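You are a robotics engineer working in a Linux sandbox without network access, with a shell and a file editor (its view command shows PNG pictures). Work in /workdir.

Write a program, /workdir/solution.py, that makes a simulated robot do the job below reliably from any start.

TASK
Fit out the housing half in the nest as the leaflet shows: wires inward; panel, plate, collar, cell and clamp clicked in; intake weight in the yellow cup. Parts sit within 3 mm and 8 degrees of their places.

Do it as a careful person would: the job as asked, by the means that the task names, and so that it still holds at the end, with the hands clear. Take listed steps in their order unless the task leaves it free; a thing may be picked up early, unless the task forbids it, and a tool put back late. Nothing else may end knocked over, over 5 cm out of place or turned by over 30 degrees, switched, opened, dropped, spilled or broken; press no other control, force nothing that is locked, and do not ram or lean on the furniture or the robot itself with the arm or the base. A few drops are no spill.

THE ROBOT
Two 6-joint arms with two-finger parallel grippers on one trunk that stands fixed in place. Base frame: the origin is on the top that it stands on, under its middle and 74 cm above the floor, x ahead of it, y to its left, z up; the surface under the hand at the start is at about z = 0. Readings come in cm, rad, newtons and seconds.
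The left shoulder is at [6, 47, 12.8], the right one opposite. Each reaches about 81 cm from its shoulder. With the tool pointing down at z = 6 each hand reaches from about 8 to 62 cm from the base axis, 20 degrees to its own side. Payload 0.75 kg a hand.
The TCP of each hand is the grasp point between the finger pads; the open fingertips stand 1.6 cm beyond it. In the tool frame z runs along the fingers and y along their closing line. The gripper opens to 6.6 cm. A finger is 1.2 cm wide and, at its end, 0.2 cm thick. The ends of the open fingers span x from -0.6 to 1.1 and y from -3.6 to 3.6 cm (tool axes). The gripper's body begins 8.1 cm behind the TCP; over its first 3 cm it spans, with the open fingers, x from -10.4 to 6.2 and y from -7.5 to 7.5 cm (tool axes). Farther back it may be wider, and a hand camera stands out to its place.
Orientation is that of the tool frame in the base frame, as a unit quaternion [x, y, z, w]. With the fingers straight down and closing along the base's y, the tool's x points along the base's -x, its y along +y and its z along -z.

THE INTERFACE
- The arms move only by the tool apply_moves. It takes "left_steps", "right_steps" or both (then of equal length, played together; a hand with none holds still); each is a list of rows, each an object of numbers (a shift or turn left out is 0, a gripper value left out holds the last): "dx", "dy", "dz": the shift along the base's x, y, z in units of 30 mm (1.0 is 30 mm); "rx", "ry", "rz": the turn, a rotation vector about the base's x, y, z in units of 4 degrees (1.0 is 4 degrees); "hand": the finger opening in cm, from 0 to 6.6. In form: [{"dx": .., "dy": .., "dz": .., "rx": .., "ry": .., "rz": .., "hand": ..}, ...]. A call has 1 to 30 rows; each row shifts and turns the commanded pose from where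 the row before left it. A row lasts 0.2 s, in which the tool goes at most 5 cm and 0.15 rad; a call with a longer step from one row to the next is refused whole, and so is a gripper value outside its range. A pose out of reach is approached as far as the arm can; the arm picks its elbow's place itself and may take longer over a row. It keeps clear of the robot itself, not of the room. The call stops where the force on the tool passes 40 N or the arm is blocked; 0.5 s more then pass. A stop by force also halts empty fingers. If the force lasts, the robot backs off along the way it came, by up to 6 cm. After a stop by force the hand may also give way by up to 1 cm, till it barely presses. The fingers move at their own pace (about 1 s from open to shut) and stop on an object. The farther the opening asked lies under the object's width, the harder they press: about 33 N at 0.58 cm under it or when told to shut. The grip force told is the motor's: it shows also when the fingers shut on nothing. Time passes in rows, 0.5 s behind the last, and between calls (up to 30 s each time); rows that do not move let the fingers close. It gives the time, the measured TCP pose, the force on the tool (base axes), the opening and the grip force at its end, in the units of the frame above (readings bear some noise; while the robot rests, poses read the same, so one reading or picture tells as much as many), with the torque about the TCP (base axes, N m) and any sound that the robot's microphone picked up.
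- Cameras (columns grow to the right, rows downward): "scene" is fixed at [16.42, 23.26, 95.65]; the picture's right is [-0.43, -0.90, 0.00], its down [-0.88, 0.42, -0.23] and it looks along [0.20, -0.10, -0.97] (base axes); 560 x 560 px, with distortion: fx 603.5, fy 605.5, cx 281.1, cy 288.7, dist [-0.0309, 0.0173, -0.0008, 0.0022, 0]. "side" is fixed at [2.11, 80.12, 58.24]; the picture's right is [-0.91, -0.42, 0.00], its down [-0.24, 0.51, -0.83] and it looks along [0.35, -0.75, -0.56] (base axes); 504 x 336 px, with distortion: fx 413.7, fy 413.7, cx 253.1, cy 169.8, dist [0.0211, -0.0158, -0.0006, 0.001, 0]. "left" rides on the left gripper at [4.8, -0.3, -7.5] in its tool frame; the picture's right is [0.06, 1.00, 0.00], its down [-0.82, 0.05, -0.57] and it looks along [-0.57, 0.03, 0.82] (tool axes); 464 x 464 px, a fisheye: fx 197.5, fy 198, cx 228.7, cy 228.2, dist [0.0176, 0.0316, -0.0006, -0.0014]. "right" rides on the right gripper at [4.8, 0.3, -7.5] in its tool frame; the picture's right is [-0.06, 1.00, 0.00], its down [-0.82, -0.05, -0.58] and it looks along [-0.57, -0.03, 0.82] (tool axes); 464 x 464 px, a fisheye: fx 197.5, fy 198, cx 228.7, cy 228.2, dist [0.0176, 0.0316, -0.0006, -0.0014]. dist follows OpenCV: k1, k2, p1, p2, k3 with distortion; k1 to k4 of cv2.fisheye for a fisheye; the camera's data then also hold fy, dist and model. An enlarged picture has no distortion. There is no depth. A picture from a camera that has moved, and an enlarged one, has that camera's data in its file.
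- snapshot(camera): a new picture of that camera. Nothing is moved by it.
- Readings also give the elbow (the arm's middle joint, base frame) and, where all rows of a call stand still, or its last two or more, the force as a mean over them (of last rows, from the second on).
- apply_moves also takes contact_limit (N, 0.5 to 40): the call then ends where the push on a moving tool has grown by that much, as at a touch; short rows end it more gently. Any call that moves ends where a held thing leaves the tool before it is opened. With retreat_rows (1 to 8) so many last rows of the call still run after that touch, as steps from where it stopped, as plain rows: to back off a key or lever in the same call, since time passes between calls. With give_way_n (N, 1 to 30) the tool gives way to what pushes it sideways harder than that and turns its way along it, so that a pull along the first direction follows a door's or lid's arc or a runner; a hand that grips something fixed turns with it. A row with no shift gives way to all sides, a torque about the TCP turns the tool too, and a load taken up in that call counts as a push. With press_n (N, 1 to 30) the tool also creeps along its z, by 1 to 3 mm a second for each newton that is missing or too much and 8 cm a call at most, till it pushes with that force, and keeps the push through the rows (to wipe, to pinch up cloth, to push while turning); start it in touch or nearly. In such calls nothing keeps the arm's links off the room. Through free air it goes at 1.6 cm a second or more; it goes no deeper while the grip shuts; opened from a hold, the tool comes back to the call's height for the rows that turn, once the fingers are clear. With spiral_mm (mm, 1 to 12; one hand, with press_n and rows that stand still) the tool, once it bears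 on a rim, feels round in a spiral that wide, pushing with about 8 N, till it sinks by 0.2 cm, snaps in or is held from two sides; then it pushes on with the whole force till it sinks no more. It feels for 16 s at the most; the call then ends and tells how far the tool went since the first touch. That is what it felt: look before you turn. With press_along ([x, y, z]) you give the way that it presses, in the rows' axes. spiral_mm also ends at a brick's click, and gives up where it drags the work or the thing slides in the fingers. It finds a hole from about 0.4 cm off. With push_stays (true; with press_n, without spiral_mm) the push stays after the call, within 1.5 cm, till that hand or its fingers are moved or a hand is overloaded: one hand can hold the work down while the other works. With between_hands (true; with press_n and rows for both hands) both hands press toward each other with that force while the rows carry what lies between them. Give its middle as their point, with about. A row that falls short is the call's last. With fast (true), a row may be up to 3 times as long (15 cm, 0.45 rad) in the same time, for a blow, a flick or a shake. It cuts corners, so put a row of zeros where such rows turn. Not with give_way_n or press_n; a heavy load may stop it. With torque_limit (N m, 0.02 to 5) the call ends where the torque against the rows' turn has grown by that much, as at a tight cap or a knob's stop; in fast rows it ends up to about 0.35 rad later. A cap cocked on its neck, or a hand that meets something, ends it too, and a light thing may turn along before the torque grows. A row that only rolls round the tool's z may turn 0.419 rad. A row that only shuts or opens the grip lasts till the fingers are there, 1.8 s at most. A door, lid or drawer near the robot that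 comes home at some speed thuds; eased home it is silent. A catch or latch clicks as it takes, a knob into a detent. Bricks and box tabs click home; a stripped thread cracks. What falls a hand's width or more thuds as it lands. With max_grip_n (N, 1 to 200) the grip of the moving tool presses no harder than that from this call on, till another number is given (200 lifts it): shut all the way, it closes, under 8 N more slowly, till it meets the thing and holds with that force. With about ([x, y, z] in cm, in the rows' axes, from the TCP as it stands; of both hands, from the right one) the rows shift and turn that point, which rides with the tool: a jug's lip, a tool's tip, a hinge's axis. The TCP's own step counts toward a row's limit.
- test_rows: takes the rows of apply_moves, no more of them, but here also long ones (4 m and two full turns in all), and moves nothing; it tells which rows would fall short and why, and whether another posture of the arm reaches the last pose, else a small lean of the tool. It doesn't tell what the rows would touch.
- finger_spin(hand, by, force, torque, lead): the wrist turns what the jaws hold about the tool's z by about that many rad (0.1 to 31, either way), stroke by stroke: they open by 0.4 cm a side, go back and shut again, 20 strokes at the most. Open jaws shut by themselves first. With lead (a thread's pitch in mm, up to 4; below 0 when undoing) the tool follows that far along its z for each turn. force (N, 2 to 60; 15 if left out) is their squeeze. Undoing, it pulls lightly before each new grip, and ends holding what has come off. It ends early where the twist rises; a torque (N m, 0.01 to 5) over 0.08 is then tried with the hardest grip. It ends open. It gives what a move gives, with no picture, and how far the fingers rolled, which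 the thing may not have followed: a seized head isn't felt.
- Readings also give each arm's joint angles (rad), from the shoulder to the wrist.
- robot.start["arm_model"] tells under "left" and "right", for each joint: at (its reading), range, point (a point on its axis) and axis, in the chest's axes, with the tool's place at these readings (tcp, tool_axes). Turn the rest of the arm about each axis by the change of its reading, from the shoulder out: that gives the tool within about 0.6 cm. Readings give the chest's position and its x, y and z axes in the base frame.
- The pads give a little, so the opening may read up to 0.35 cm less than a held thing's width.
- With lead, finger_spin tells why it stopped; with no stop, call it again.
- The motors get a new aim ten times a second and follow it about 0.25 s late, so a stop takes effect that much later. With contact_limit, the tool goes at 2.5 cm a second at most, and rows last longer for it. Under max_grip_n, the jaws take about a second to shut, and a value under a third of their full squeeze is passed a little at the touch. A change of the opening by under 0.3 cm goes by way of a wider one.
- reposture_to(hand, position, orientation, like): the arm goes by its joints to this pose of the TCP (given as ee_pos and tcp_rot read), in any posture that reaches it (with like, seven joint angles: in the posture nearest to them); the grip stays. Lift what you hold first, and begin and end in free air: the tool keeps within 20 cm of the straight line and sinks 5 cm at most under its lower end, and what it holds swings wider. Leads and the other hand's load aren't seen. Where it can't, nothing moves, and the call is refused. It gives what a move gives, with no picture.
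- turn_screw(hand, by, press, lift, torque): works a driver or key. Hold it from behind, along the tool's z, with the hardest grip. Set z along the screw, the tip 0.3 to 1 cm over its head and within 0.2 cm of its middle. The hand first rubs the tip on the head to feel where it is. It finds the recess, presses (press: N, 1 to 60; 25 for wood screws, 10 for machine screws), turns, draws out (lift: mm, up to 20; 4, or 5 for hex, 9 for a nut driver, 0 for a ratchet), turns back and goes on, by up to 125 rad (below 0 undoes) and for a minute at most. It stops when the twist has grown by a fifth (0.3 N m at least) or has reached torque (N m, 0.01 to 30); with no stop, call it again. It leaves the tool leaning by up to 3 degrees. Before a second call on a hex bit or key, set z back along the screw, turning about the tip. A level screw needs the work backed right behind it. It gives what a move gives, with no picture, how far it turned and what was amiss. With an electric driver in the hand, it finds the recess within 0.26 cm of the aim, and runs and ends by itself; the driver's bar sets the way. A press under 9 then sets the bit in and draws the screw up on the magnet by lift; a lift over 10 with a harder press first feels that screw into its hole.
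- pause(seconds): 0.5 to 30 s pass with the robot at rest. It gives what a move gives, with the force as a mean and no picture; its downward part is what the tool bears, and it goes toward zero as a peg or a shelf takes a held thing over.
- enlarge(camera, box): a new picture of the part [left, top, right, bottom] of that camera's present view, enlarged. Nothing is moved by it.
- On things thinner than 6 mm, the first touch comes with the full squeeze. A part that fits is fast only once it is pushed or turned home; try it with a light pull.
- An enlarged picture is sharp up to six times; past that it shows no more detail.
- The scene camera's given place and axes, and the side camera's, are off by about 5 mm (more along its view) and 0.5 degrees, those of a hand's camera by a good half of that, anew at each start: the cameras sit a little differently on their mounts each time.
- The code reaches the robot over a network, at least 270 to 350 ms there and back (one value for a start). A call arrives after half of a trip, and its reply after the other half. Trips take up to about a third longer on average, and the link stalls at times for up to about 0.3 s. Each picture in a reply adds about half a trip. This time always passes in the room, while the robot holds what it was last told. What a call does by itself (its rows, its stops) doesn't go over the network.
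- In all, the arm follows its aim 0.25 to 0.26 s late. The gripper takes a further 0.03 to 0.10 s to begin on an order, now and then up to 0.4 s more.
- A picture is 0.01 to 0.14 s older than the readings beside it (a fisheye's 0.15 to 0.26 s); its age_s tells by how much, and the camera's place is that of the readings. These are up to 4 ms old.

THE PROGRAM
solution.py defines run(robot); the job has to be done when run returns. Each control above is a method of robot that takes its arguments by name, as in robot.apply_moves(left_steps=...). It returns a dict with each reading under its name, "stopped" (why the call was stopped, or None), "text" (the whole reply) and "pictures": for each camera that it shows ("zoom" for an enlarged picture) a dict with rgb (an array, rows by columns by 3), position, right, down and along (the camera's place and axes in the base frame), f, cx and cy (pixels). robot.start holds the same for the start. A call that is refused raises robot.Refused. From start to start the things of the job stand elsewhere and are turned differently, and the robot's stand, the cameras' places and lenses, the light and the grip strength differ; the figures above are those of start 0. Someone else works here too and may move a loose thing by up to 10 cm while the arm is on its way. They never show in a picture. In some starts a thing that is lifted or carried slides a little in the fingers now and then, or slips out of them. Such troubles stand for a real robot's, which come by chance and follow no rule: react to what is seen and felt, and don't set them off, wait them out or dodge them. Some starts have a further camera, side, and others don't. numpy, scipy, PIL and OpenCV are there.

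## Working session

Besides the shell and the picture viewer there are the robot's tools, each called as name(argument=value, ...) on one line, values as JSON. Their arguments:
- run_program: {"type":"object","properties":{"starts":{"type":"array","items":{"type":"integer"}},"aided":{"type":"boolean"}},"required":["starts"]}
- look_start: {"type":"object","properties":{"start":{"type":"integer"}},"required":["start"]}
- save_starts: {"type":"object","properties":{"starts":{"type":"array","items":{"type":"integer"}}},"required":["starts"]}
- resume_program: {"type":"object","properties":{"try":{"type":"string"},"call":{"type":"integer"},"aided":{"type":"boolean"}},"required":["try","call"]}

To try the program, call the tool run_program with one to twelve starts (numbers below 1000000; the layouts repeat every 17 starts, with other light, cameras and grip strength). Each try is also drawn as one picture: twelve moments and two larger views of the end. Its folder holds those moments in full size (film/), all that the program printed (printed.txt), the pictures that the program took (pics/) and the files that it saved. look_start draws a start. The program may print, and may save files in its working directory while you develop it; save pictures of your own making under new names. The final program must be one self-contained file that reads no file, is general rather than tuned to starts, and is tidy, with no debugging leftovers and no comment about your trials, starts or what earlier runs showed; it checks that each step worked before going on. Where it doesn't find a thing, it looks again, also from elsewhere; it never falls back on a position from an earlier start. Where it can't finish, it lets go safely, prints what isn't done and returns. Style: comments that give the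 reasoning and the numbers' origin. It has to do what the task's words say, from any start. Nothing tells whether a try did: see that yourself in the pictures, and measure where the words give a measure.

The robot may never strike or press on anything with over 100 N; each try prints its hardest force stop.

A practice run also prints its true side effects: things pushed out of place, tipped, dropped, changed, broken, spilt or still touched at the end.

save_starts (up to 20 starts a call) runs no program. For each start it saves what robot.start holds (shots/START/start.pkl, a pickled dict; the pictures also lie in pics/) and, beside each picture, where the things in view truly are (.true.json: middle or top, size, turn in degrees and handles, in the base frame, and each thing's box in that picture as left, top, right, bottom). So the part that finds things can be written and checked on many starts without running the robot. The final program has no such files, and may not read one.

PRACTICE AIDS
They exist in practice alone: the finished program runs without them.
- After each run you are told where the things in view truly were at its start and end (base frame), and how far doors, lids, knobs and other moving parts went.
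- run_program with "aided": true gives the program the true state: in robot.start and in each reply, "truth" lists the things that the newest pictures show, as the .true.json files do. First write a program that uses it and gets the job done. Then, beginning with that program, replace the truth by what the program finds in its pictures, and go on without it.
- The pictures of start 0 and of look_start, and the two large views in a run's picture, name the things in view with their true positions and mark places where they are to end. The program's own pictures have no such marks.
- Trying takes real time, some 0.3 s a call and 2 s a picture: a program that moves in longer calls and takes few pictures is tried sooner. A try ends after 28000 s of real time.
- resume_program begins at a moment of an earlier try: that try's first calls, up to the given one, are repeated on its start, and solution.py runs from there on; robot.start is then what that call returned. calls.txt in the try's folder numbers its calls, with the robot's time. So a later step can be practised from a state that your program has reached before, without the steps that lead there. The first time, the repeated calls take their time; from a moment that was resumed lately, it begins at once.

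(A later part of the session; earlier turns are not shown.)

View /workdir/tmp/lay0.png

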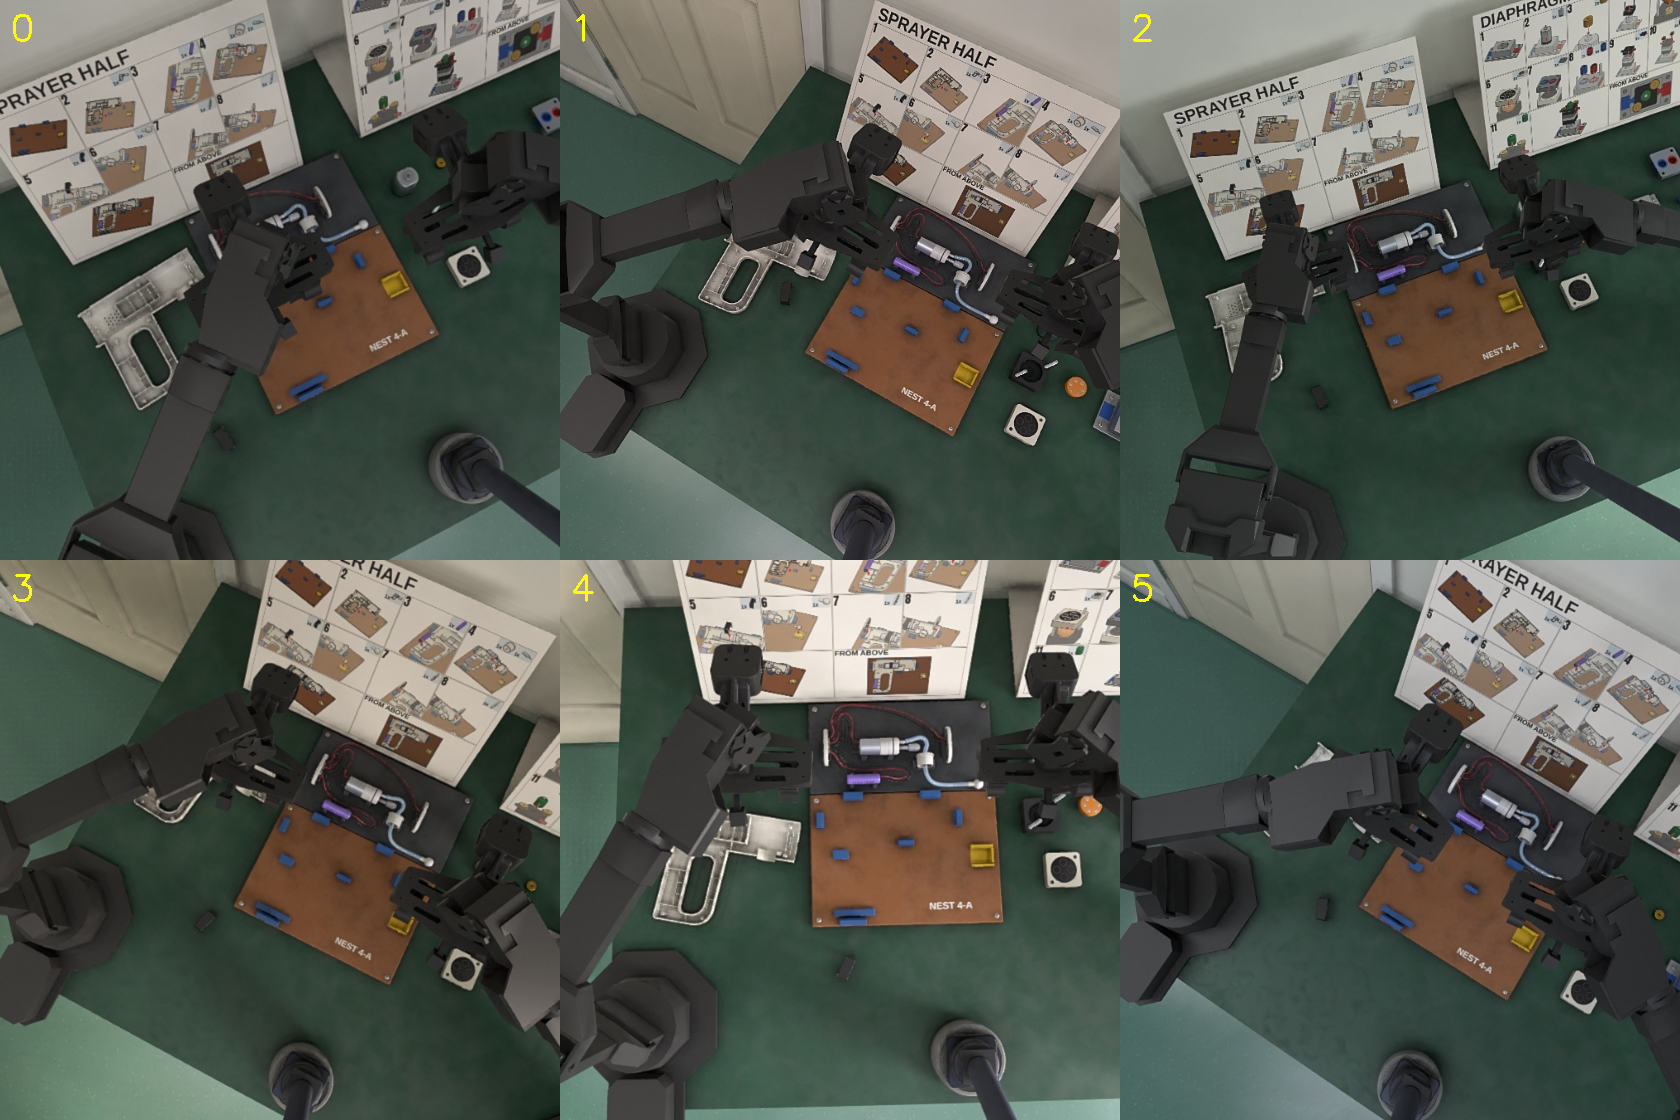

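View /workdir/tmp/lay1.png

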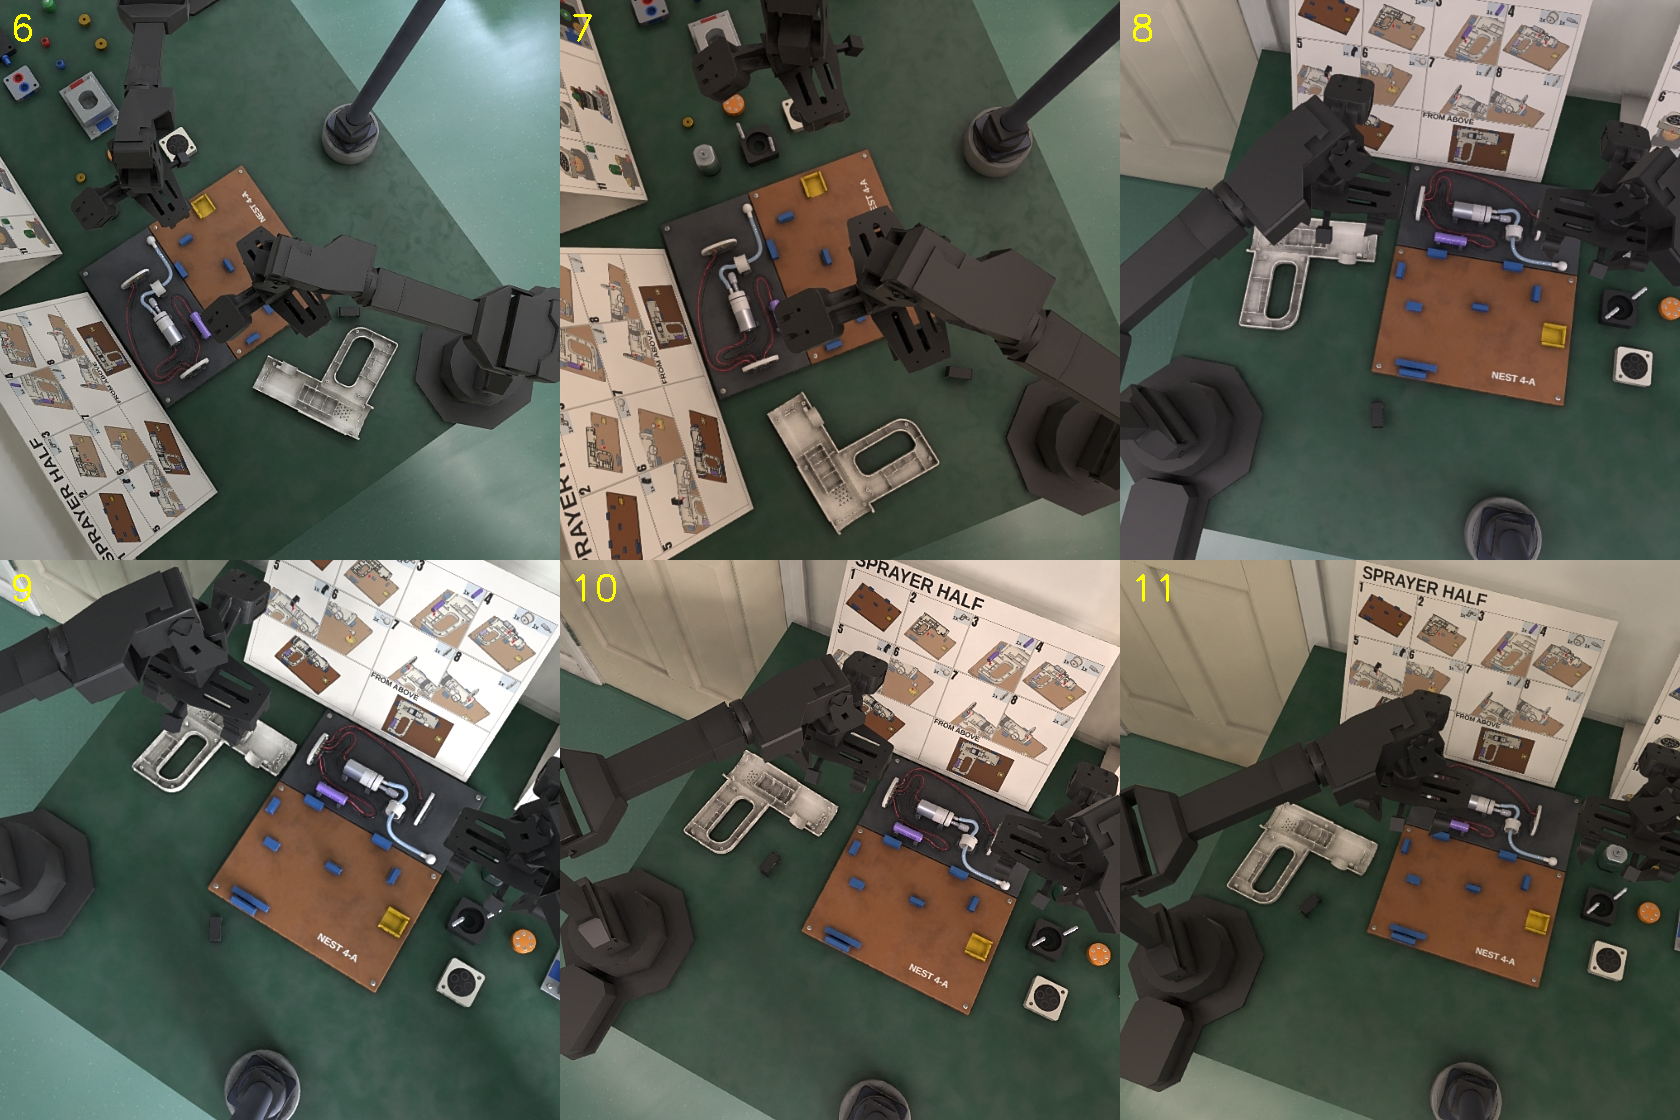

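```bash
cd /workdir; cat > solution.py <<'E'
import numpy as np, cv2
from scipy.spatial.transform import Rotation as Rot
def goto(robot, st, hand, p, R=None, hand_open=None):
    p0=np.array(st[hand+'_ee_pos']); R0=Rot.from_quat(st[hand+'_tcp_rot'])
    R=R or R0
    d=np.array(p)-p0; rv=(R*R0.inv()).as_rotvec()
    n=int(max(np.linalg.norm(d)/2.5,np.linalg.norm(rv)/0.1,2))+1
    n=min(n,30)
    row=dict(zip(['dx','dy','dz','rx','ry','rz'],[*(d/3/n),*(np.degrees(rv)/4/n)]))
    r=robot.apply_moves(**{hand+'_steps':[row]*n})
    print(hand,p,r['text'])
    return r
def run(robot):
    st=robot.start
    D=Rot.from_quat([0,1,0,0])
    st=goto(robot,st,'left',[20,55,30],D)
    st=goto(robot,st,'right',[25,-30,30],D)
    print(st.keys(), st['pictures'].keys())
    robot.snapshot(camera='scene')
    for box in ([120,20,220,120],[200,20,300,120],[280,20,380,120],[360,20,460,120],[120,100,220,200],[200,100,300,200],[280,100,380,200],[360,100,460,200]):
        pass
    for box in ([240,130,440,330],[245,135,345,235],[335,135,435,235],[245,225,385,365],[80,230,250,400]):
        r=robot.enlarge(camera='scene',box=box)
        print(r['text'], {k:(v if k!='rgb' else v.shape) for k,v in r['pictures']['zoom'].items()})
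    st=goto(robot,st,'left',[40,18,30],Rot.from_euler('y',-35,degrees=True)*D)
    robot.snapshot(camera='left')
    for y in (30,10):
        st=goto(robot,st,'left',[48,y,28],Rot.from_euler('y',-35,degrees=True)*D)
        robot.snapshot(camera='left')
        r=robot.enlarge(camera='left',box=[130,30,330,230])
        print(r['text'], {k:(v if k!='rgb' else v.shape) for k,v in r['pictures']['zoom'].items()})
E
```

```text
(no output)
```

run_program(starts=[4], aided=true)

```text
start 4: the program ran to its end; ended at 21 s after 16 calls; force stops 0; side effects: none; picture: runs/002_start4/film.png
truly, at the start (base frame, cm): bare housing half middle [28.2, 35.2, 0.8], turned -101.0 degrees; leaded pump middle [46.7, 9.7, 3.0], turned -90.0 degrees; piped intake weight middle [40.7, -3.6, 1.7], turned 90.0 degrees; leaded switch panel middle [46.7, 19.4, 3.0], turned -90.0 degrees; leaded lamp plate middle [46.7, 0.5, 3.0], turned -90.0 degrees; leaded battery cell middle [41.7, 13.8, 2.5], turned -180.0 degrees; piped bottle collar middle [44.3, 4.2, 3.0], turned -90.0 degrees; pump clamp middle [13.1, 17.2, 1.3], turned -115.0 degrees; short intake tube middle [41.2, 1.4, 2.0]; crank case middle [35.5, -13.5, 3.6], turned -90.0 degrees; large motor middle [44.0, -13.5, 3.2], turned -90.0 degrees; short feed tube middle [46.9, 5.0, 3.3]; diaphragm holder middle [27.0, -16.5, 0.7], turned -90.0 degrees; wobble plate middle [37.0, -21.5, 0.9], turned -90.0 degrees; black cell wire middle [43.6, 11.7, 1.7]; red cell wire middle [43.4, 12.2, 1.7]
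truly, at the end (base frame, cm): bare housing half middle [28.2, 35.2, 0.8], turned -101.0 degrees; leaded pump middle [46.7, 9.7, 3.0], turned -90.0 degrees; piped intake weight middle [40.7, -3.6, 1.7], turned 90.0 degrees; leaded switch panel middle [46.7, 19.4, 3.0], turned -90.0 degrees; leaded lamp plate middle [46.7, 0.5, 3.0], turned -90.0 degrees; leaded battery cell middle [41.7, 13.8, 2.5], turned -180.0 degrees; piped bottle collar middle [44.3, 4.2, 3.0], turned -90.0 degrees; pump clamp middle [13.1, 17.2, 1.3], turned -115.0 degrees; short feed tube middle [46.9, 5.0, 3.3]; black lamp wire middle [51.1, 11.0, 1.9]; black cell wire middle [43.6, 11.7, 1.7]; red lamp wire middle [51.7, 11.0, 1.7]; red cell wire middle [43.4, 12.2, 1.7]; black motor wire middle [48.7, 16.5, 2.2]; red motor wire middle [49.8, 16.6, 2.0]; sprayer leaflet middle [64.9, 18.0, 13.3], turned -90.0 degrees
7, 3.4]
right_moment: [0.15, -0.09, 0.0]
right_finger_gap: 6.57
right_gripper_force: 0.0
right_joint angles: [0.726, -0.318, 0.0, 1.651, 0.007, 1.803, 0.73]
right_elbow: [3.2, -49.81, 43.24]
left joints allow a turn about the tool's z of: [4.014, -2.094]
chest position: [-0.01, 0.01, 12.81]
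chest axes: [[1.0, 0.0, 0.0], [0.0, 1.0, 0.0], [0.0, 0.0, 1.0]]
left [48, 30, 28] t: 16.7
left_ee_pos: [48.4, 29.7, 27.69]
left_tcp_rot: [-0.002, 0.955, -0.003, 0.297]
left_ft_force: [13.5, -8.5, 6.5]
left_moment: [0.24, 0.23, 0.12]
left_finger_gap: 6.61
left_gripper_force: 0.1
left_joint angles: [0.506, -0.014, 0.0, 1.543, -0.312, 1.089, 0.579]
left_elbow: [10.89, 44.37, 42.76]
right_ee_pos: [25.0, -29.94, 30.26]
right_tcp_rot: [0.001, 1.0, 0.004, 0.0]
right_ft_force: [3.9, 3.4, 1.7]
right_moment: [0.15, -0.1, -0.01]
right_finger_gap: 6.57
right_gripper_force: 0.1
right_joint angles: [0.726, -0.319, 0.0, 1.651, 0.007, 1.803, 0.73]
right_elbow: [3.2, -49.81, 43.24]
left joints allow a turn about the tool's z of: [3.491, -2.443]
chest position: [-0.01, 0.01, 12.81]
chest axes: [[1.0, 0.0, 0.0], [0.0, 1.0, 0.0], [0.0, 0.0, 1.0]]
1.45 times; it has an f, cx and cy of its own {'position': array([40.15, 29.5 , 31.19]), 'right': array([-0.0485,  0.9979, -0.0437]), 'down': array([0.344 , 0.0578, 0.9372]), 'along': array([ 0.9377,  0.0305, -0.3461]), 'f': 286.9, 'cx': 228.1, 'cy': 460.4, 'age_s': 0.169, 'rgb': (464, 464, 3)}
left [48, 10, 28] t: 20.2
left_ee_pos: [47.46, 10.05, 28.1]
left_tcp_rot: [0.002, 0.952, -0.002, 0.307]
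left_ft_force: [-11.9, 15.7, -9.9]
left_moment: [-0.28, -0.11, -0.22]
left_finger_gap: 6.61
left_gripper_force: 0.1
left_joint angles: [0.89, 0.442, 0.0, 0.897, -0.475, 1.396, 0.869]
left_elbow: [17.61, 33.0, 37.57]
right_ee_pos: [24.98, -29.96, 30.26]
right_tcp_rot: [0.001, 1.0, 0.004, 0.0]
right_ft_force: [4.5, 3.2, 1.3]
right_moment: [0.13, -0.09, 0.03]
right_finger_gap: 6.57
right_gripper_force: 0.1
right_joint angles: [0.726, -0.319, 0.0, 1.653, 0.007, 1.803, 0.73]
right_elbow: [3.2, -49.81, 43.24]
left joints allow a turn about the tool's z of: [3.84, -2.094]
chest position: [-0.01, 0.01, 12.81]
chest axes: [[1.0, 0.0, 0.0], [0.0, 1.0, 0.0], [0.0, 0.0, 1.0]]
1.45 times; it has an f, cx and cy of its own {'position': array([39.25,  9.82, 31.5 ]), 'right': array([-0.0445,  0.9982, -0.0382]), 'down': array([0.3262, 0.0506, 0.9439]), 'along': array([ 0.9443,  0.0295, -0.3279]), 'f': 286.9, 'cx': 228.1, 'cy': 460.4, 'age_s': 0.178, 'rgb': (464, 464, 3)}
```

```bash
cd /workdir; ls -R runs/002_start4; cat runs/002_start4/calls.txt; head -50 runs/002_start4/printed.txt; cat runs/002_start4/pics/*zoom*.json | head -c 1500
```

```text
runs/002_start4:
calls.txt
film
film.png
pics
printed.txt
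solution.py

runs/002_start4/film:
00_0s.png
01_0s.png
02_7s.png
03_7s.png
04_7s.png
05_7s.png
06_14s.png
07_14s.png
08_20s.png
09_20s.png
10_21s.png
11_21s.png

runs/002_start4/pics:
000_left.json
000_left.png
000_right.json
000_right.png
000_scene.json
000_scene.png
000_side.json
000_side.png
004_scene.json
004_scene.png
005_zoom.json
005_zoom.png
006_zoom.json
006_zoom.png
007_zoom.json
007_zoom.png
008_zoom.json
008_zoom.png
009_zoom.json
009_zoom.png
012_left.json
012_left.png
014_left.json
014_left.png
015_zoom.json
015_zoom.png
018_left.json
018_left.png
019_zoom.json
019_zoom.png
1 3.3 s apply_moves
2 6.5 s apply_moves
3 6.9 s snapshot
4 7.5 s enlarge
5 8.0 s enlarge
6 8.5 s enlarge
7 9.0 s enlarge
8 9.6 s enlarge
9 14.0 s apply_moves
10 14.3 s snapshot
11 16.7 s apply_moves
12 17.1 s snapshot
13 17.6 s enlarge
14 20.2 s apply_moves
15 20.5 s snapshot
16 21.0 s enlarge
left [20, 55, 30] t: 3.3
left_ee_pos: [20.23, 55.21, 30.33]
left_tcp_rot: [-0.001, 1.0, -0.006, 0.0]
left_ft_force: [4.3, 2.8, 1.7]
left_moment: [0.14, -0.12, 0.03]
left_finger_gap: 6.61
left_gripper_force: 0.0
left_joint angles: [-0.534, -0.597, 0.0, 1.85, 0.01, 1.895, -0.531]
left_elbow: [-4.49, 40.98, 41.0]
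right_ee_pos: [34.94, -4.98, 21.7]
right_tcp_rot: [-0.001, 1.0, -0.007, -0.005]
right_ft_force: [-0.8, -2.8, -1.4]
right_moment: [-0.06, -0.1, -0.04]
right_finger_gap: 6.57
right_gripper_force: 0.1
right_joint angles: [0.967, 0.632, 0.0, 0.663, 0.002, 1.866, 0.965]
right_elbow: [18.84, -28.42, 33.36]
left joints allow a turn about the tool's z of: [2.443, -3.491]
chest position: [-0.01, 0.01, 12.81]
chest axes: [[1.0, 0.0, 0.0], [0.0, 1.0, 0.0], [0.0, 0.0, 1.0]]
right [25, -30, 30] t: 6.5
left_ee_pos: [20.18, 55.22, 30.36]
left_tcp_rot: [-0.001, 1.0, -0.007, 0.002]
left_ft_force: [2.9, 1.3, 2.2]
left_moment: [0.03, 0.1, 0.02]
left_finger_gap: 6.61
left_gripper_force: 0.1
left_joint angles: [-0.543, -0.6, 0.0, 1.852, 0.014, 1.895, -0.538]
left_elbow: [-4.41, 40.74, 41.01]
right_ee_pos: [25.12, -29.84, 30.33]
right_tcp_rot: [0.001, 1.0, 0.006, 0.002]
right_ft_force: [6.5, 5.1, 4.8]
right_moment: [0.12, -0.28, -0.04]
right_finger_gap: 6.57
right_gripper_force: 0.1
right_joint angles: [0.726, -0.316, 0.0, 1.646, 0.007, 1.801, 0.73]
right_elbow: [3.02, -49.33, 43.42]
right joints allow a turn about the tool's z of: [2.269, -3.665]
chest position: [-0.01, 0.01, 12.81]
chest axes: [[1.0, 0.0, 0.0], [0.0, 1.0, 0.0], [0.0, 0.0, 1.0]]
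dict_keys(['stopped', 'text', 't', 'left_ee_pos', 'left_tcp_rot', 'left_ft_force', 'left_moment', 'left_finger_gap', 'left_gripper_force', 'left_joint angles', 'left_elbow', 'right_ee_pos', 'right_tcp_rot', 'right_ft_force', 'right_moment', 'right_finger_gap', 'right_gripper_force', 'right_joint angles', 'right_elbow', "right joints allow a turn about the tool's z of", 'chest position', 'chest axes', 'truth', 'pictures']) dict_keys([])
2.79 times; it has an f, cx and cy of its own {'position': array([16.46, 17.4 , 95.72]), 'right': array([-0.0264, -0.9997,  0.    ]), 'down': array([-0.9875,  0.0261, -0.1552]), 'along': array([ 0.1551, -0.0041, -0.9879]), 'f': 1730.8, 'cx': 115.3, 'cy': 443.7, 'age_s': 0.032, 'rgb': (560, 560, 3)}
5.59 times; it has an f, cx and cy of its own {'position': array([16.46, 17.4 , 95.72]), 'right': array([-0.0264, -0.9997,  0.    ]), 'down': array([-0.9875,  0.0261, -0.1552]), 'along': array([ 0.1551, -0.0041, -0.9879]), 'f': 3462.9, 'cx': 202.5, 'cy': 858.7, 'age_s': 0.032, 'rgb': (560, 560, 3)}
5.59 times; it has an f, cx and cy of its own {'position': array([16.46, 17.4 , 95.72]), 'right': array([-0.0264, -0.9997,  0.    ]), 'down': array([-0.9875,  0.0261, -0.1552]), 'along': array([ 0.1551, -0.0041, -0.9879]), 'f': 3462.9, 'cx': -301.4, 'cy': 858.7, 'age_s': 0.029, 'rgb': (560, 560, 3)}
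4.00 times; it has an f, cx and cy of its own {'position': array([16.46, 17.4 , 95.72]), 'right': array([-0.0264, -0.9997,  0.    ]), 'down': array([-0.9875,  0.0261, -0.1552]), 'along': array([ 0.1551, -0.0041, -0.9879]), 'f': 2476.7, 'cx': 144.4, 'cy': 254.7, 'age_s': 0.026, 'rgb': (560, 560, 3)}
3.27 times; it has an f, cx and cy of its own {'position': array([16.46, 17.4 , 95.72]), 'right': array([-0.0264, -0.9997,  0.    ]), 'down': array([-0.9875,  0.0261, -0.1552]), 'along': array([ 0.1551, -0.0041, -0.9879]), 'f': 2023.8, 'cx': 661.5, 'cy': 193.4, 'age_s': 0.043, 'rgb': (560, 560, 3)}
left [40, 18, 30] t: 14.0
left_ee_pos: [39.63, 18.01, 29.28]
left_tcp_rot: [0.003, 0.955, 0.012, 0.296]
left_ft_force: [-8.3, 9.3, -6.3]
{"position": [16.46, 17.4, 95.72], "right": [-0.0264, -0.9997, 0.0], "down": [-0.9875, 0.0261, -0.1552], "along": [0.1551, -0.0041, -0.9879], "f": 1730.8, "cx": 115.3, "cy": 443.7, "age_s": 0.032}{"position": [16.46, 17.4, 95.72], "right": [-0.0264, -0.9997, 0.0], "down": [-0.9875, 0.0261, -0.1552], "along": [0.1551, -0.0041, -0.9879], "f": 3462.9, "cx": 202.5, "cy": 858.7, "age_s": 0.032}{"position": [16.46, 17.4, 95.72], "right": [-0.0264, -0.9997, 0.0], "down": [-0.9875, 0.0261, -0.1552], "along": [0.1551, -0.0041, -0.9879], "f": 3462.9, "cx": -301.4, "cy": 858.7, "age_s": 0.029}{"position": [16.46, 17.4, 95.72], "right": [-0.0264, -0.9997, 0.0], "down": [-0.9875, 0.0261, -0.1552], "along": [0.1551, -0.0041, -0.9879], "f": 2476.7, "cx": 144.4, "cy": 254.7, "age_s": 0.026}{"position": [16.46, 17.4, 95.72], "right": [-0.0264, -0.9997, 0.0], "down": [-0.9875, 0.0261, -0.1552], "along": [0.1551, -0.0041, -0.9879], "f": 2023.8, "cx": 661.5, "cy": 193.4, "age_s": 0.043}{"position": [40.15, 29.5, 31.19], "right": [-0.0485, 0.9979, -0.0437], "down": [0.344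, 0.0578, 0.9372], "along": [0.9377, 0.0305, -0.3461], "f": 286.9, "cx": 228.1, "cy": 460.4, "age_s": 0.169}{"position": [39.25, 9.82, 31.5], "right": [-0.0445, 0.9982, -0.0382], "down": [0.3262, 0.0506, 0.9439], "along": [0.9443, 0.0295, -0.3279], "f": 286.9, "cx": 228.1, "cy": 460.4, "age_s": 0.178}
```

View /workdir/runs/002_start4/film.png

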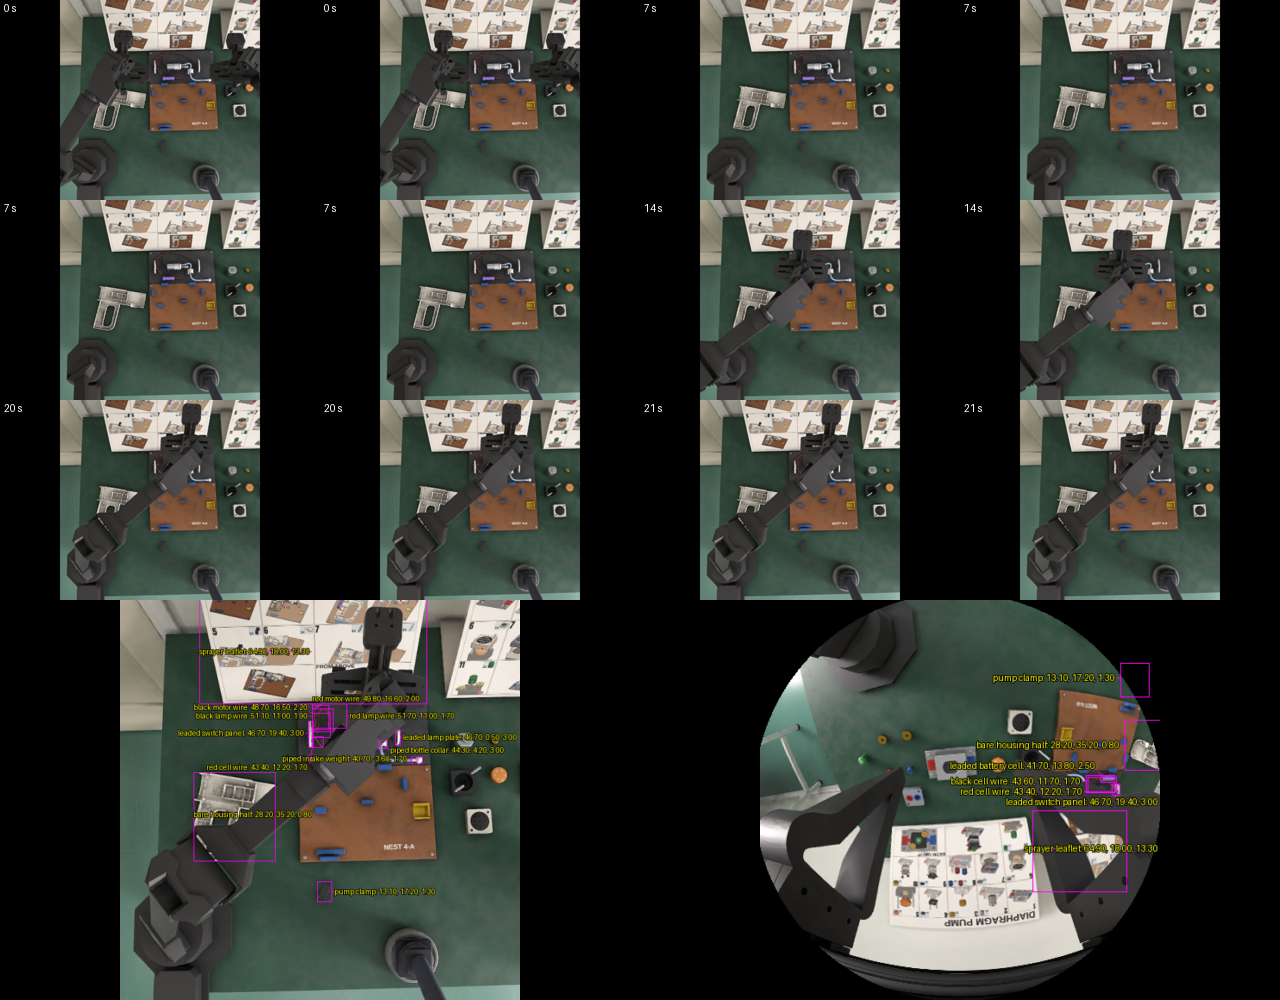

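```bash
cd /workdir; cat > tmp/mont.py <<'E'
import sys,cv2,numpy as np
# usage: mont.py out cols size [r] files...
out=sys.argv[1]; cols=int(sys.argv[2]); S=int(sys.argv[3]); fs=sys.argv[4:]
rot=False
ims=[]
for f in fs:
    if f=='r': rot=True; continue
    if f=='n': rot=False; continue
    im=cv2.imread(f)
    if rot: im=im[::-1,::-1].copy()
    k=S/max(im.shape[:2]); im=cv2.resize(im,None,fx=k,fy=k,interpolation=cv2.INTER_CUBIC if k>1 else cv2.INTER_AREA)
    c=np.zeros((S,S,3),np.uint8); c[:im.shape[0],:im.shape[1]]=im[:S,:S]
    cv2.putText(c,f.split('/')[-1][:-4],(4,14),0,0.45,(0,255,255),1)
    ims.append(c)
while len(ims)%cols: ims.append(ims[0]*0)
cv2.imwrite(out,np.vstack([np.hstack(ims[i:i+cols]) for i in range(0,len(ims),cols)]))
E
P=runs/002_start4/pics; python3 tmp/mont.py tmp/m.png 2 750 $P/006_zoom.png $P/007_zoom.png $P/008_zoom.png $P/009_zoom.png;  python3 tmp/mont.py tmp/m2.png 2 750 r $P/012_left.png $P/014_left.png $P/015_zoom.png $P/019_zoom.png
```

```text
(no output)
```

View /workdir/tmp/m.png

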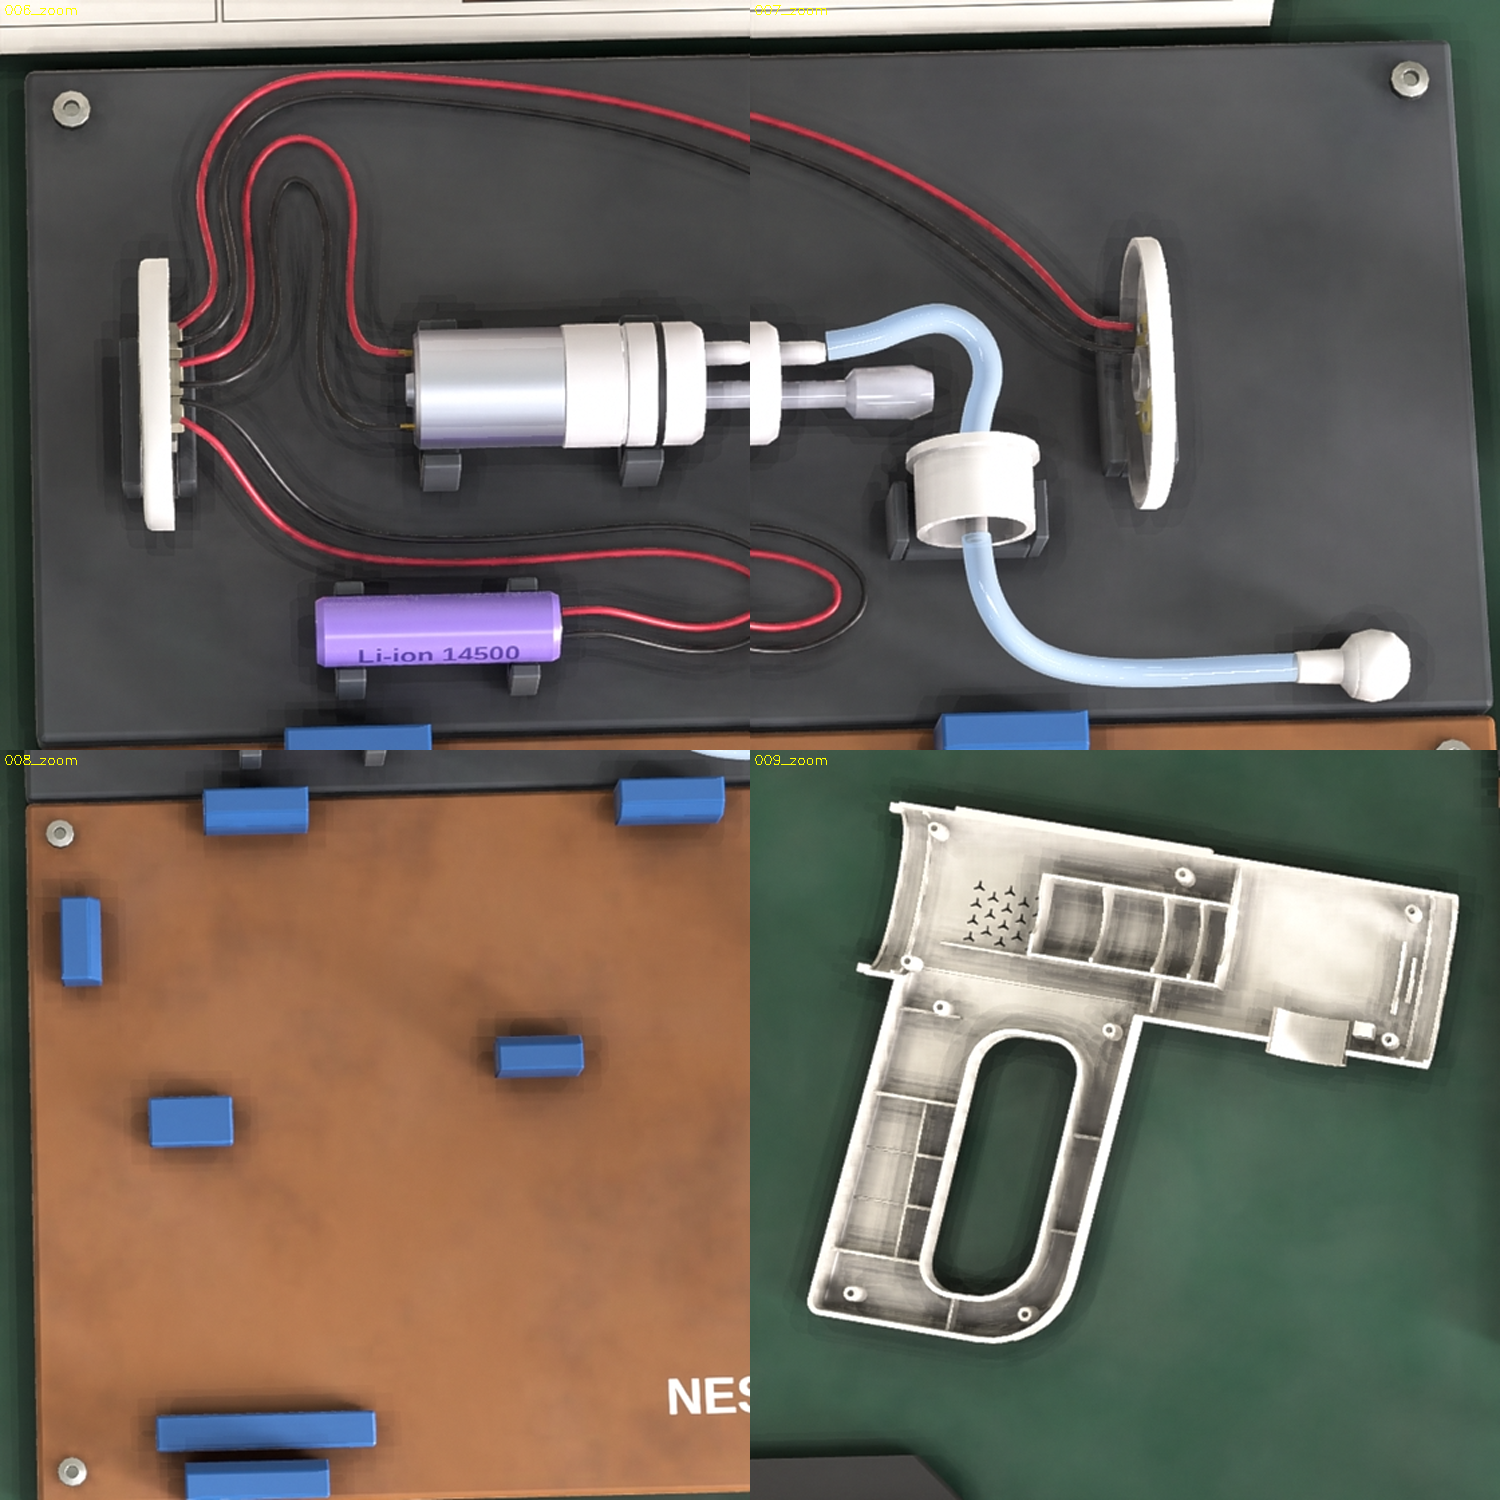

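View /workdir/tmp/m2.png

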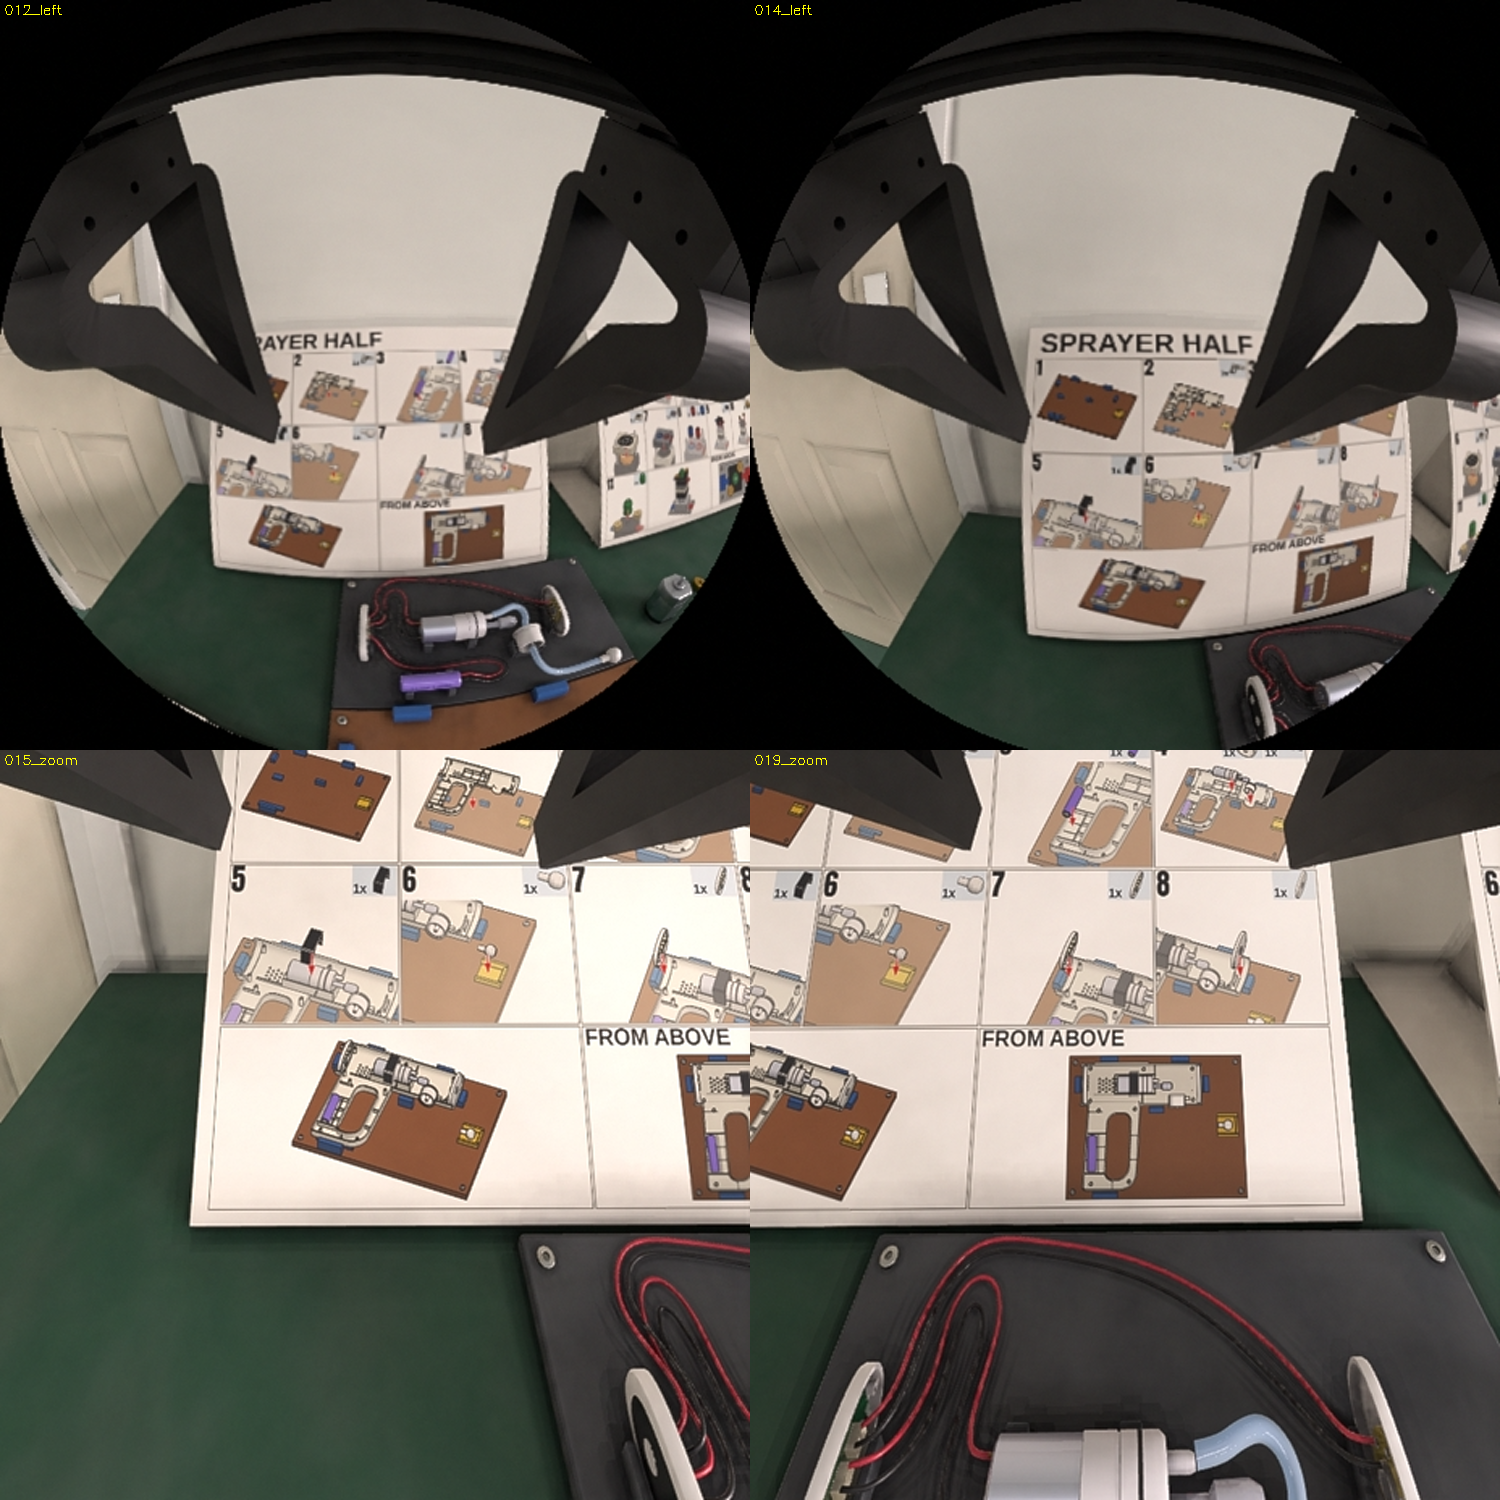

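```bash
cd /workdir; cat > solution.py <<'E'
import numpy as np, cv2, json
from scipy.spatial.transform import Rotation as Rot
def goto(robot, st, hand, p, R=None, hand_open=None):
    p0=np.array(st[hand+'_ee_pos']); R0=Rot.from_quat(st[hand+'_tcp_rot'])
    R=R or R0
    d=np.array(p)-p0; rv=(R*R0.inv()).as_rotvec()
    n=int(max(np.linalg.norm(d)/2.5,np.linalg.norm(rv)/0.1,2))+1
    n=min(n,30)
    row=dict(zip(['dx','dy','dz','rx','ry','rz'],[*(d/3/n),*(np.degrees(rv)/4/n)]))
    r=robot.apply_moves(**{hand+'_steps':[row]*n})
    print(hand,p,r[hand+'_ee_pos'],r['stopped'])
    return r
def proj(c,P):
    d=np.array(P,float)-c['position']; v=np.array([d@c['right'],d@c['down'],d@c['along']])
    if c.get('model')=='fisheye':
        r=np.hypot(v[0],v[1]); th=np.arctan2(r,v[2]); k=c['dist']
        t=th*(1+k[0]*th**2+k[1]*th**4+k[2]*th**6+k[3]*th**8)
        return np.array([c['cx']+c['f']*t*v[0]/r,c['cy']+c['fy']*t*v[1]/r])
    return np.array([c['cx']+c['f']*v[0]/v[2],c['cy']+c['f']*v[1]/v[2]])
def zoom(robot,cam,c,P,half):
    u=proj(c,P); H,W=c['rgb'].shape[:2]
    u=np.clip(u,half,[W-half,H-half])
    return robot.enlarge(camera=cam,box=[int(u[0]-half),int(u[1]-half),int(u[0]+half),int(u[1]+half)])
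def run(robot):
    st=robot.start
    D=Rot.from_quat([0,1,0,0])
    st=goto(robot,st,'left',[15,55,30],D)
    st=goto(robot,st,'right',[25,-30,30],D)
    r=robot.snapshot(camera='scene')
    print(json.dumps(r['truth']))
    for u,v in [(335,58),(385,90),(442,115),(495,145),(305,120),(360,128),(412,165),(458,185),(320,165),(425,215)]:
        robot.enlarge(camera='scene',box=[u-40,v-40,u+40,v+40])
    r=robot.snapshot(camera='side'); c=r['pictures']['side']
    for P in ([46.7,19.4,3],[46.7,9,3],[44,2,3],[28,42,1],[28,30,1],[26.8,30.6,1.3],[22,18,1],[35,18,1],[30,0,1]):
        zoom(robot,'side',c,P,42)
E
```

```text
(no output)
```

run_program(starts=[1], aided=true)

```text
start 1: the program ran to its end; ended at 17 s after 23 calls; force stops 0; side effects: none; picture: runs/003_start1/film.png
truly, at the start (base frame, cm): bare housing half middle [28.1, 35.5, 0.8], turned -84.0 degrees; leaded pump middle [46.7, 9.7, 3.0], turned -90.0 degrees; piped intake weight middle [40.7, -3.6, 1.7], turned 90.0 degrees; leaded switch panel middle [46.7, 19.4, 3.0], turned -90.0 degrees; leaded lamp plate middle [46.7, 0.5, 3.0], turned -90.0 degrees; leaded battery cell middle [41.7, 13.8, 2.5], turned -180.0 degrees; piped bottle collar middle [44.3, 4.2, 3.0], turned -90.0 degrees; pump clamp middle [26.8, 30.6, 1.3], turned -67.0 degrees; crank case middle [35.5, -13.5, 3.6], turned -90.0 degrees; large motor middle [44.0, -13.5, 3.2], turned -90.0 degrees; short intake tube middle [41.2, 1.4, 2.0]; diaphragm holder middle [27.0, -16.5, 0.7], turned -90.0 degrees; wobble plate middle [37.0, -21.5, 0.9], turned -90.0 degrees; short feed tube middle [46.9, 5.0, 3.3]; brass cam middle [45.0, -21.5, 0.6], turned -90.0 degrees; black cell wire middle [43.6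, 11.7, 1.7]
truly, at the end (base frame, cm): bare housing half middle [28.1, 35.5, 0.8], turned -84.0 degrees; leaded pump middle [46.7, 9.7, 3.0], turned -90.0 degrees; piped intake weight middle [40.7, -3.6, 1.7], turned 90.0 degrees; leaded switch panel middle [46.7, 19.4, 3.0], turned -90.0 degrees; leaded lamp plate middle [46.7, 0.5, 3.0], turned -90.0 degrees; leaded battery cell middle [41.7, 13.8, 2.5], turned -180.0 degrees; piped bottle collar middle [44.3, 4.2, 3.0], turned -90.0 degrees; pump clamp middle [26.8, 30.6, 1.3], turned -67.0 degrees; diaphragm holder middle [27.0, -16.5, 0.7], turned -90.0 degrees; wobble plate middle [37.0, -21.5, 0.9], turned -90.0 degrees; crank case middle [35.5, -13.5, 3.6], turned -90.0 degrees; brass cam middle [45.0, -21.5, 0.6], turned -90.0 degrees; large motor middle [44.0, -13.5, 3.2], turned -90.0 degrees; valve plate middle [44.5, -43.5, 0.6], turned -90.0 degrees; pump head middle [44.5, -52.5, 1.2], turned -90.0 degrees; pump leaflet middle [64.9, -32.5, 13.3], turned -90.0 degrees
left [15, 55, 30] [14.78, 55.02, 30.38] None
right [25, -30, 30] [25.28, -29.84, 30.42] None
[{"name": "bare housing half", "centre": [28.1, 35.5, 0.8], "size": [20.0, 18.1, 2.0], "yaw": -84.0, "tilt": 2, "foot_top_z": [-0.6, 2.2]}, {"name": "leaded pump", "centre": [46.7, 9.7, 3.0], "size": [9.4, 2.4, 2.4], "yaw": -90.0, "tilt": 0, "foot_top_z": [1.8, 4.2]}, {"name": "piped intake weight", "centre": [40.7, -3.6, 1.7], "size": [2.1, 1.4, 1.4], "yaw": 90.0, "tilt": 0, "foot_top_z": [1.0, 2.4]}, {"name": "leaded switch panel", "centre": [46.7, 19.4, 3.0], "size": [0.8, 5.6, 3.4], "yaw": -90.0, "tilt": 1, "foot_top_z": [1.2, 4.7]}, {"name": "leaded lamp plate", "centre": [46.7, 0.5, 3.0], "size": [0.5, 5.6, 3.4], "yaw": -90.0, "tilt":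 0, "foot_top_z": [1.2, 4.7]}, {"name": "leaded battery cell", "centre": [41.7, 13.8, 2.5], "size": [1.5, 5.0, 1.4], "yaw": -180.0, "tilt": 0, "foot_top_z": [1.8, 3.2]}, {"name": "piped bottle collar", "centre": [44.3, 4.2, 3.0], "size": [2.7, 1.7, 2.7], "yaw": -90.0, "tilt": 0, "foot_top_z": [1.6, 4.3]}, {"name": "pump clamp", "centre": [26.8, 30.6, 1.3], "size": [1.6, 3.6, 2.5], "yaw": -67.0, "tilt": 0, "foot_top_z": [0.0, 2.5]}, {"name": "wobble plate", "centre": [37.0, -21.5, 0.9], "size": [3.4, 3.4, 1.7], "yaw": -90.0, "tilt": 0, "foot_top_z": [0.0, 1.7]}, {"name": "diaphragm holder", "centre": [27.0, -16.5, 0.7], "size": [5.2, 5.2, 1.4], "yaw": -90.0, "tilt": 0, "foot_top_z": [0.0, 1.4]}, {"name": "crank case", "centre": [35.5, -13.5, 3.6], "size": [5.2, 5.2, 7.1], "yaw": -90.0, "tilt": 0, "foot_top_z": [0.0, 7.1]}, {"name": "brass cam", "centre": [45.0, -21.5, 0.6], "size": [1.6, 1.6, 1.1], "yaw": -90.0, "tilt": 0, "foot_top_z": [0.0, 1.1]}, {"name": "large motor", "centre": [44.0, -13.5, 3.2], "size": [3.5, 3.0, 6.4], "yaw": -90.0, "tilt": 0, "foot_top_z": [0.0, 6.4]}, {"name": "valve plate", "centre": [44.5, -43.5, 0.6], "size": [5.2, 5.2, 1.2], "yaw": -90.0, "tilt": 0, "foot_top_z": [0.0, 1.2]}, {"name": "pump head", "centre": [44.5, -52.5, 1.2], "size": [8.6, 5.2, 2.3], "yaw": -90.0, "tilt": 0, "foot_top_z": [0.0, 2.3]}, {"name": "pump leaflet", "centre": [64.9, -32.5, 13.3], "size": [42.0, 19.3, 26.5], "yaw": -90.0, "tilt": 0, "foot_top_z": [0.0, 26.5]}]
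```

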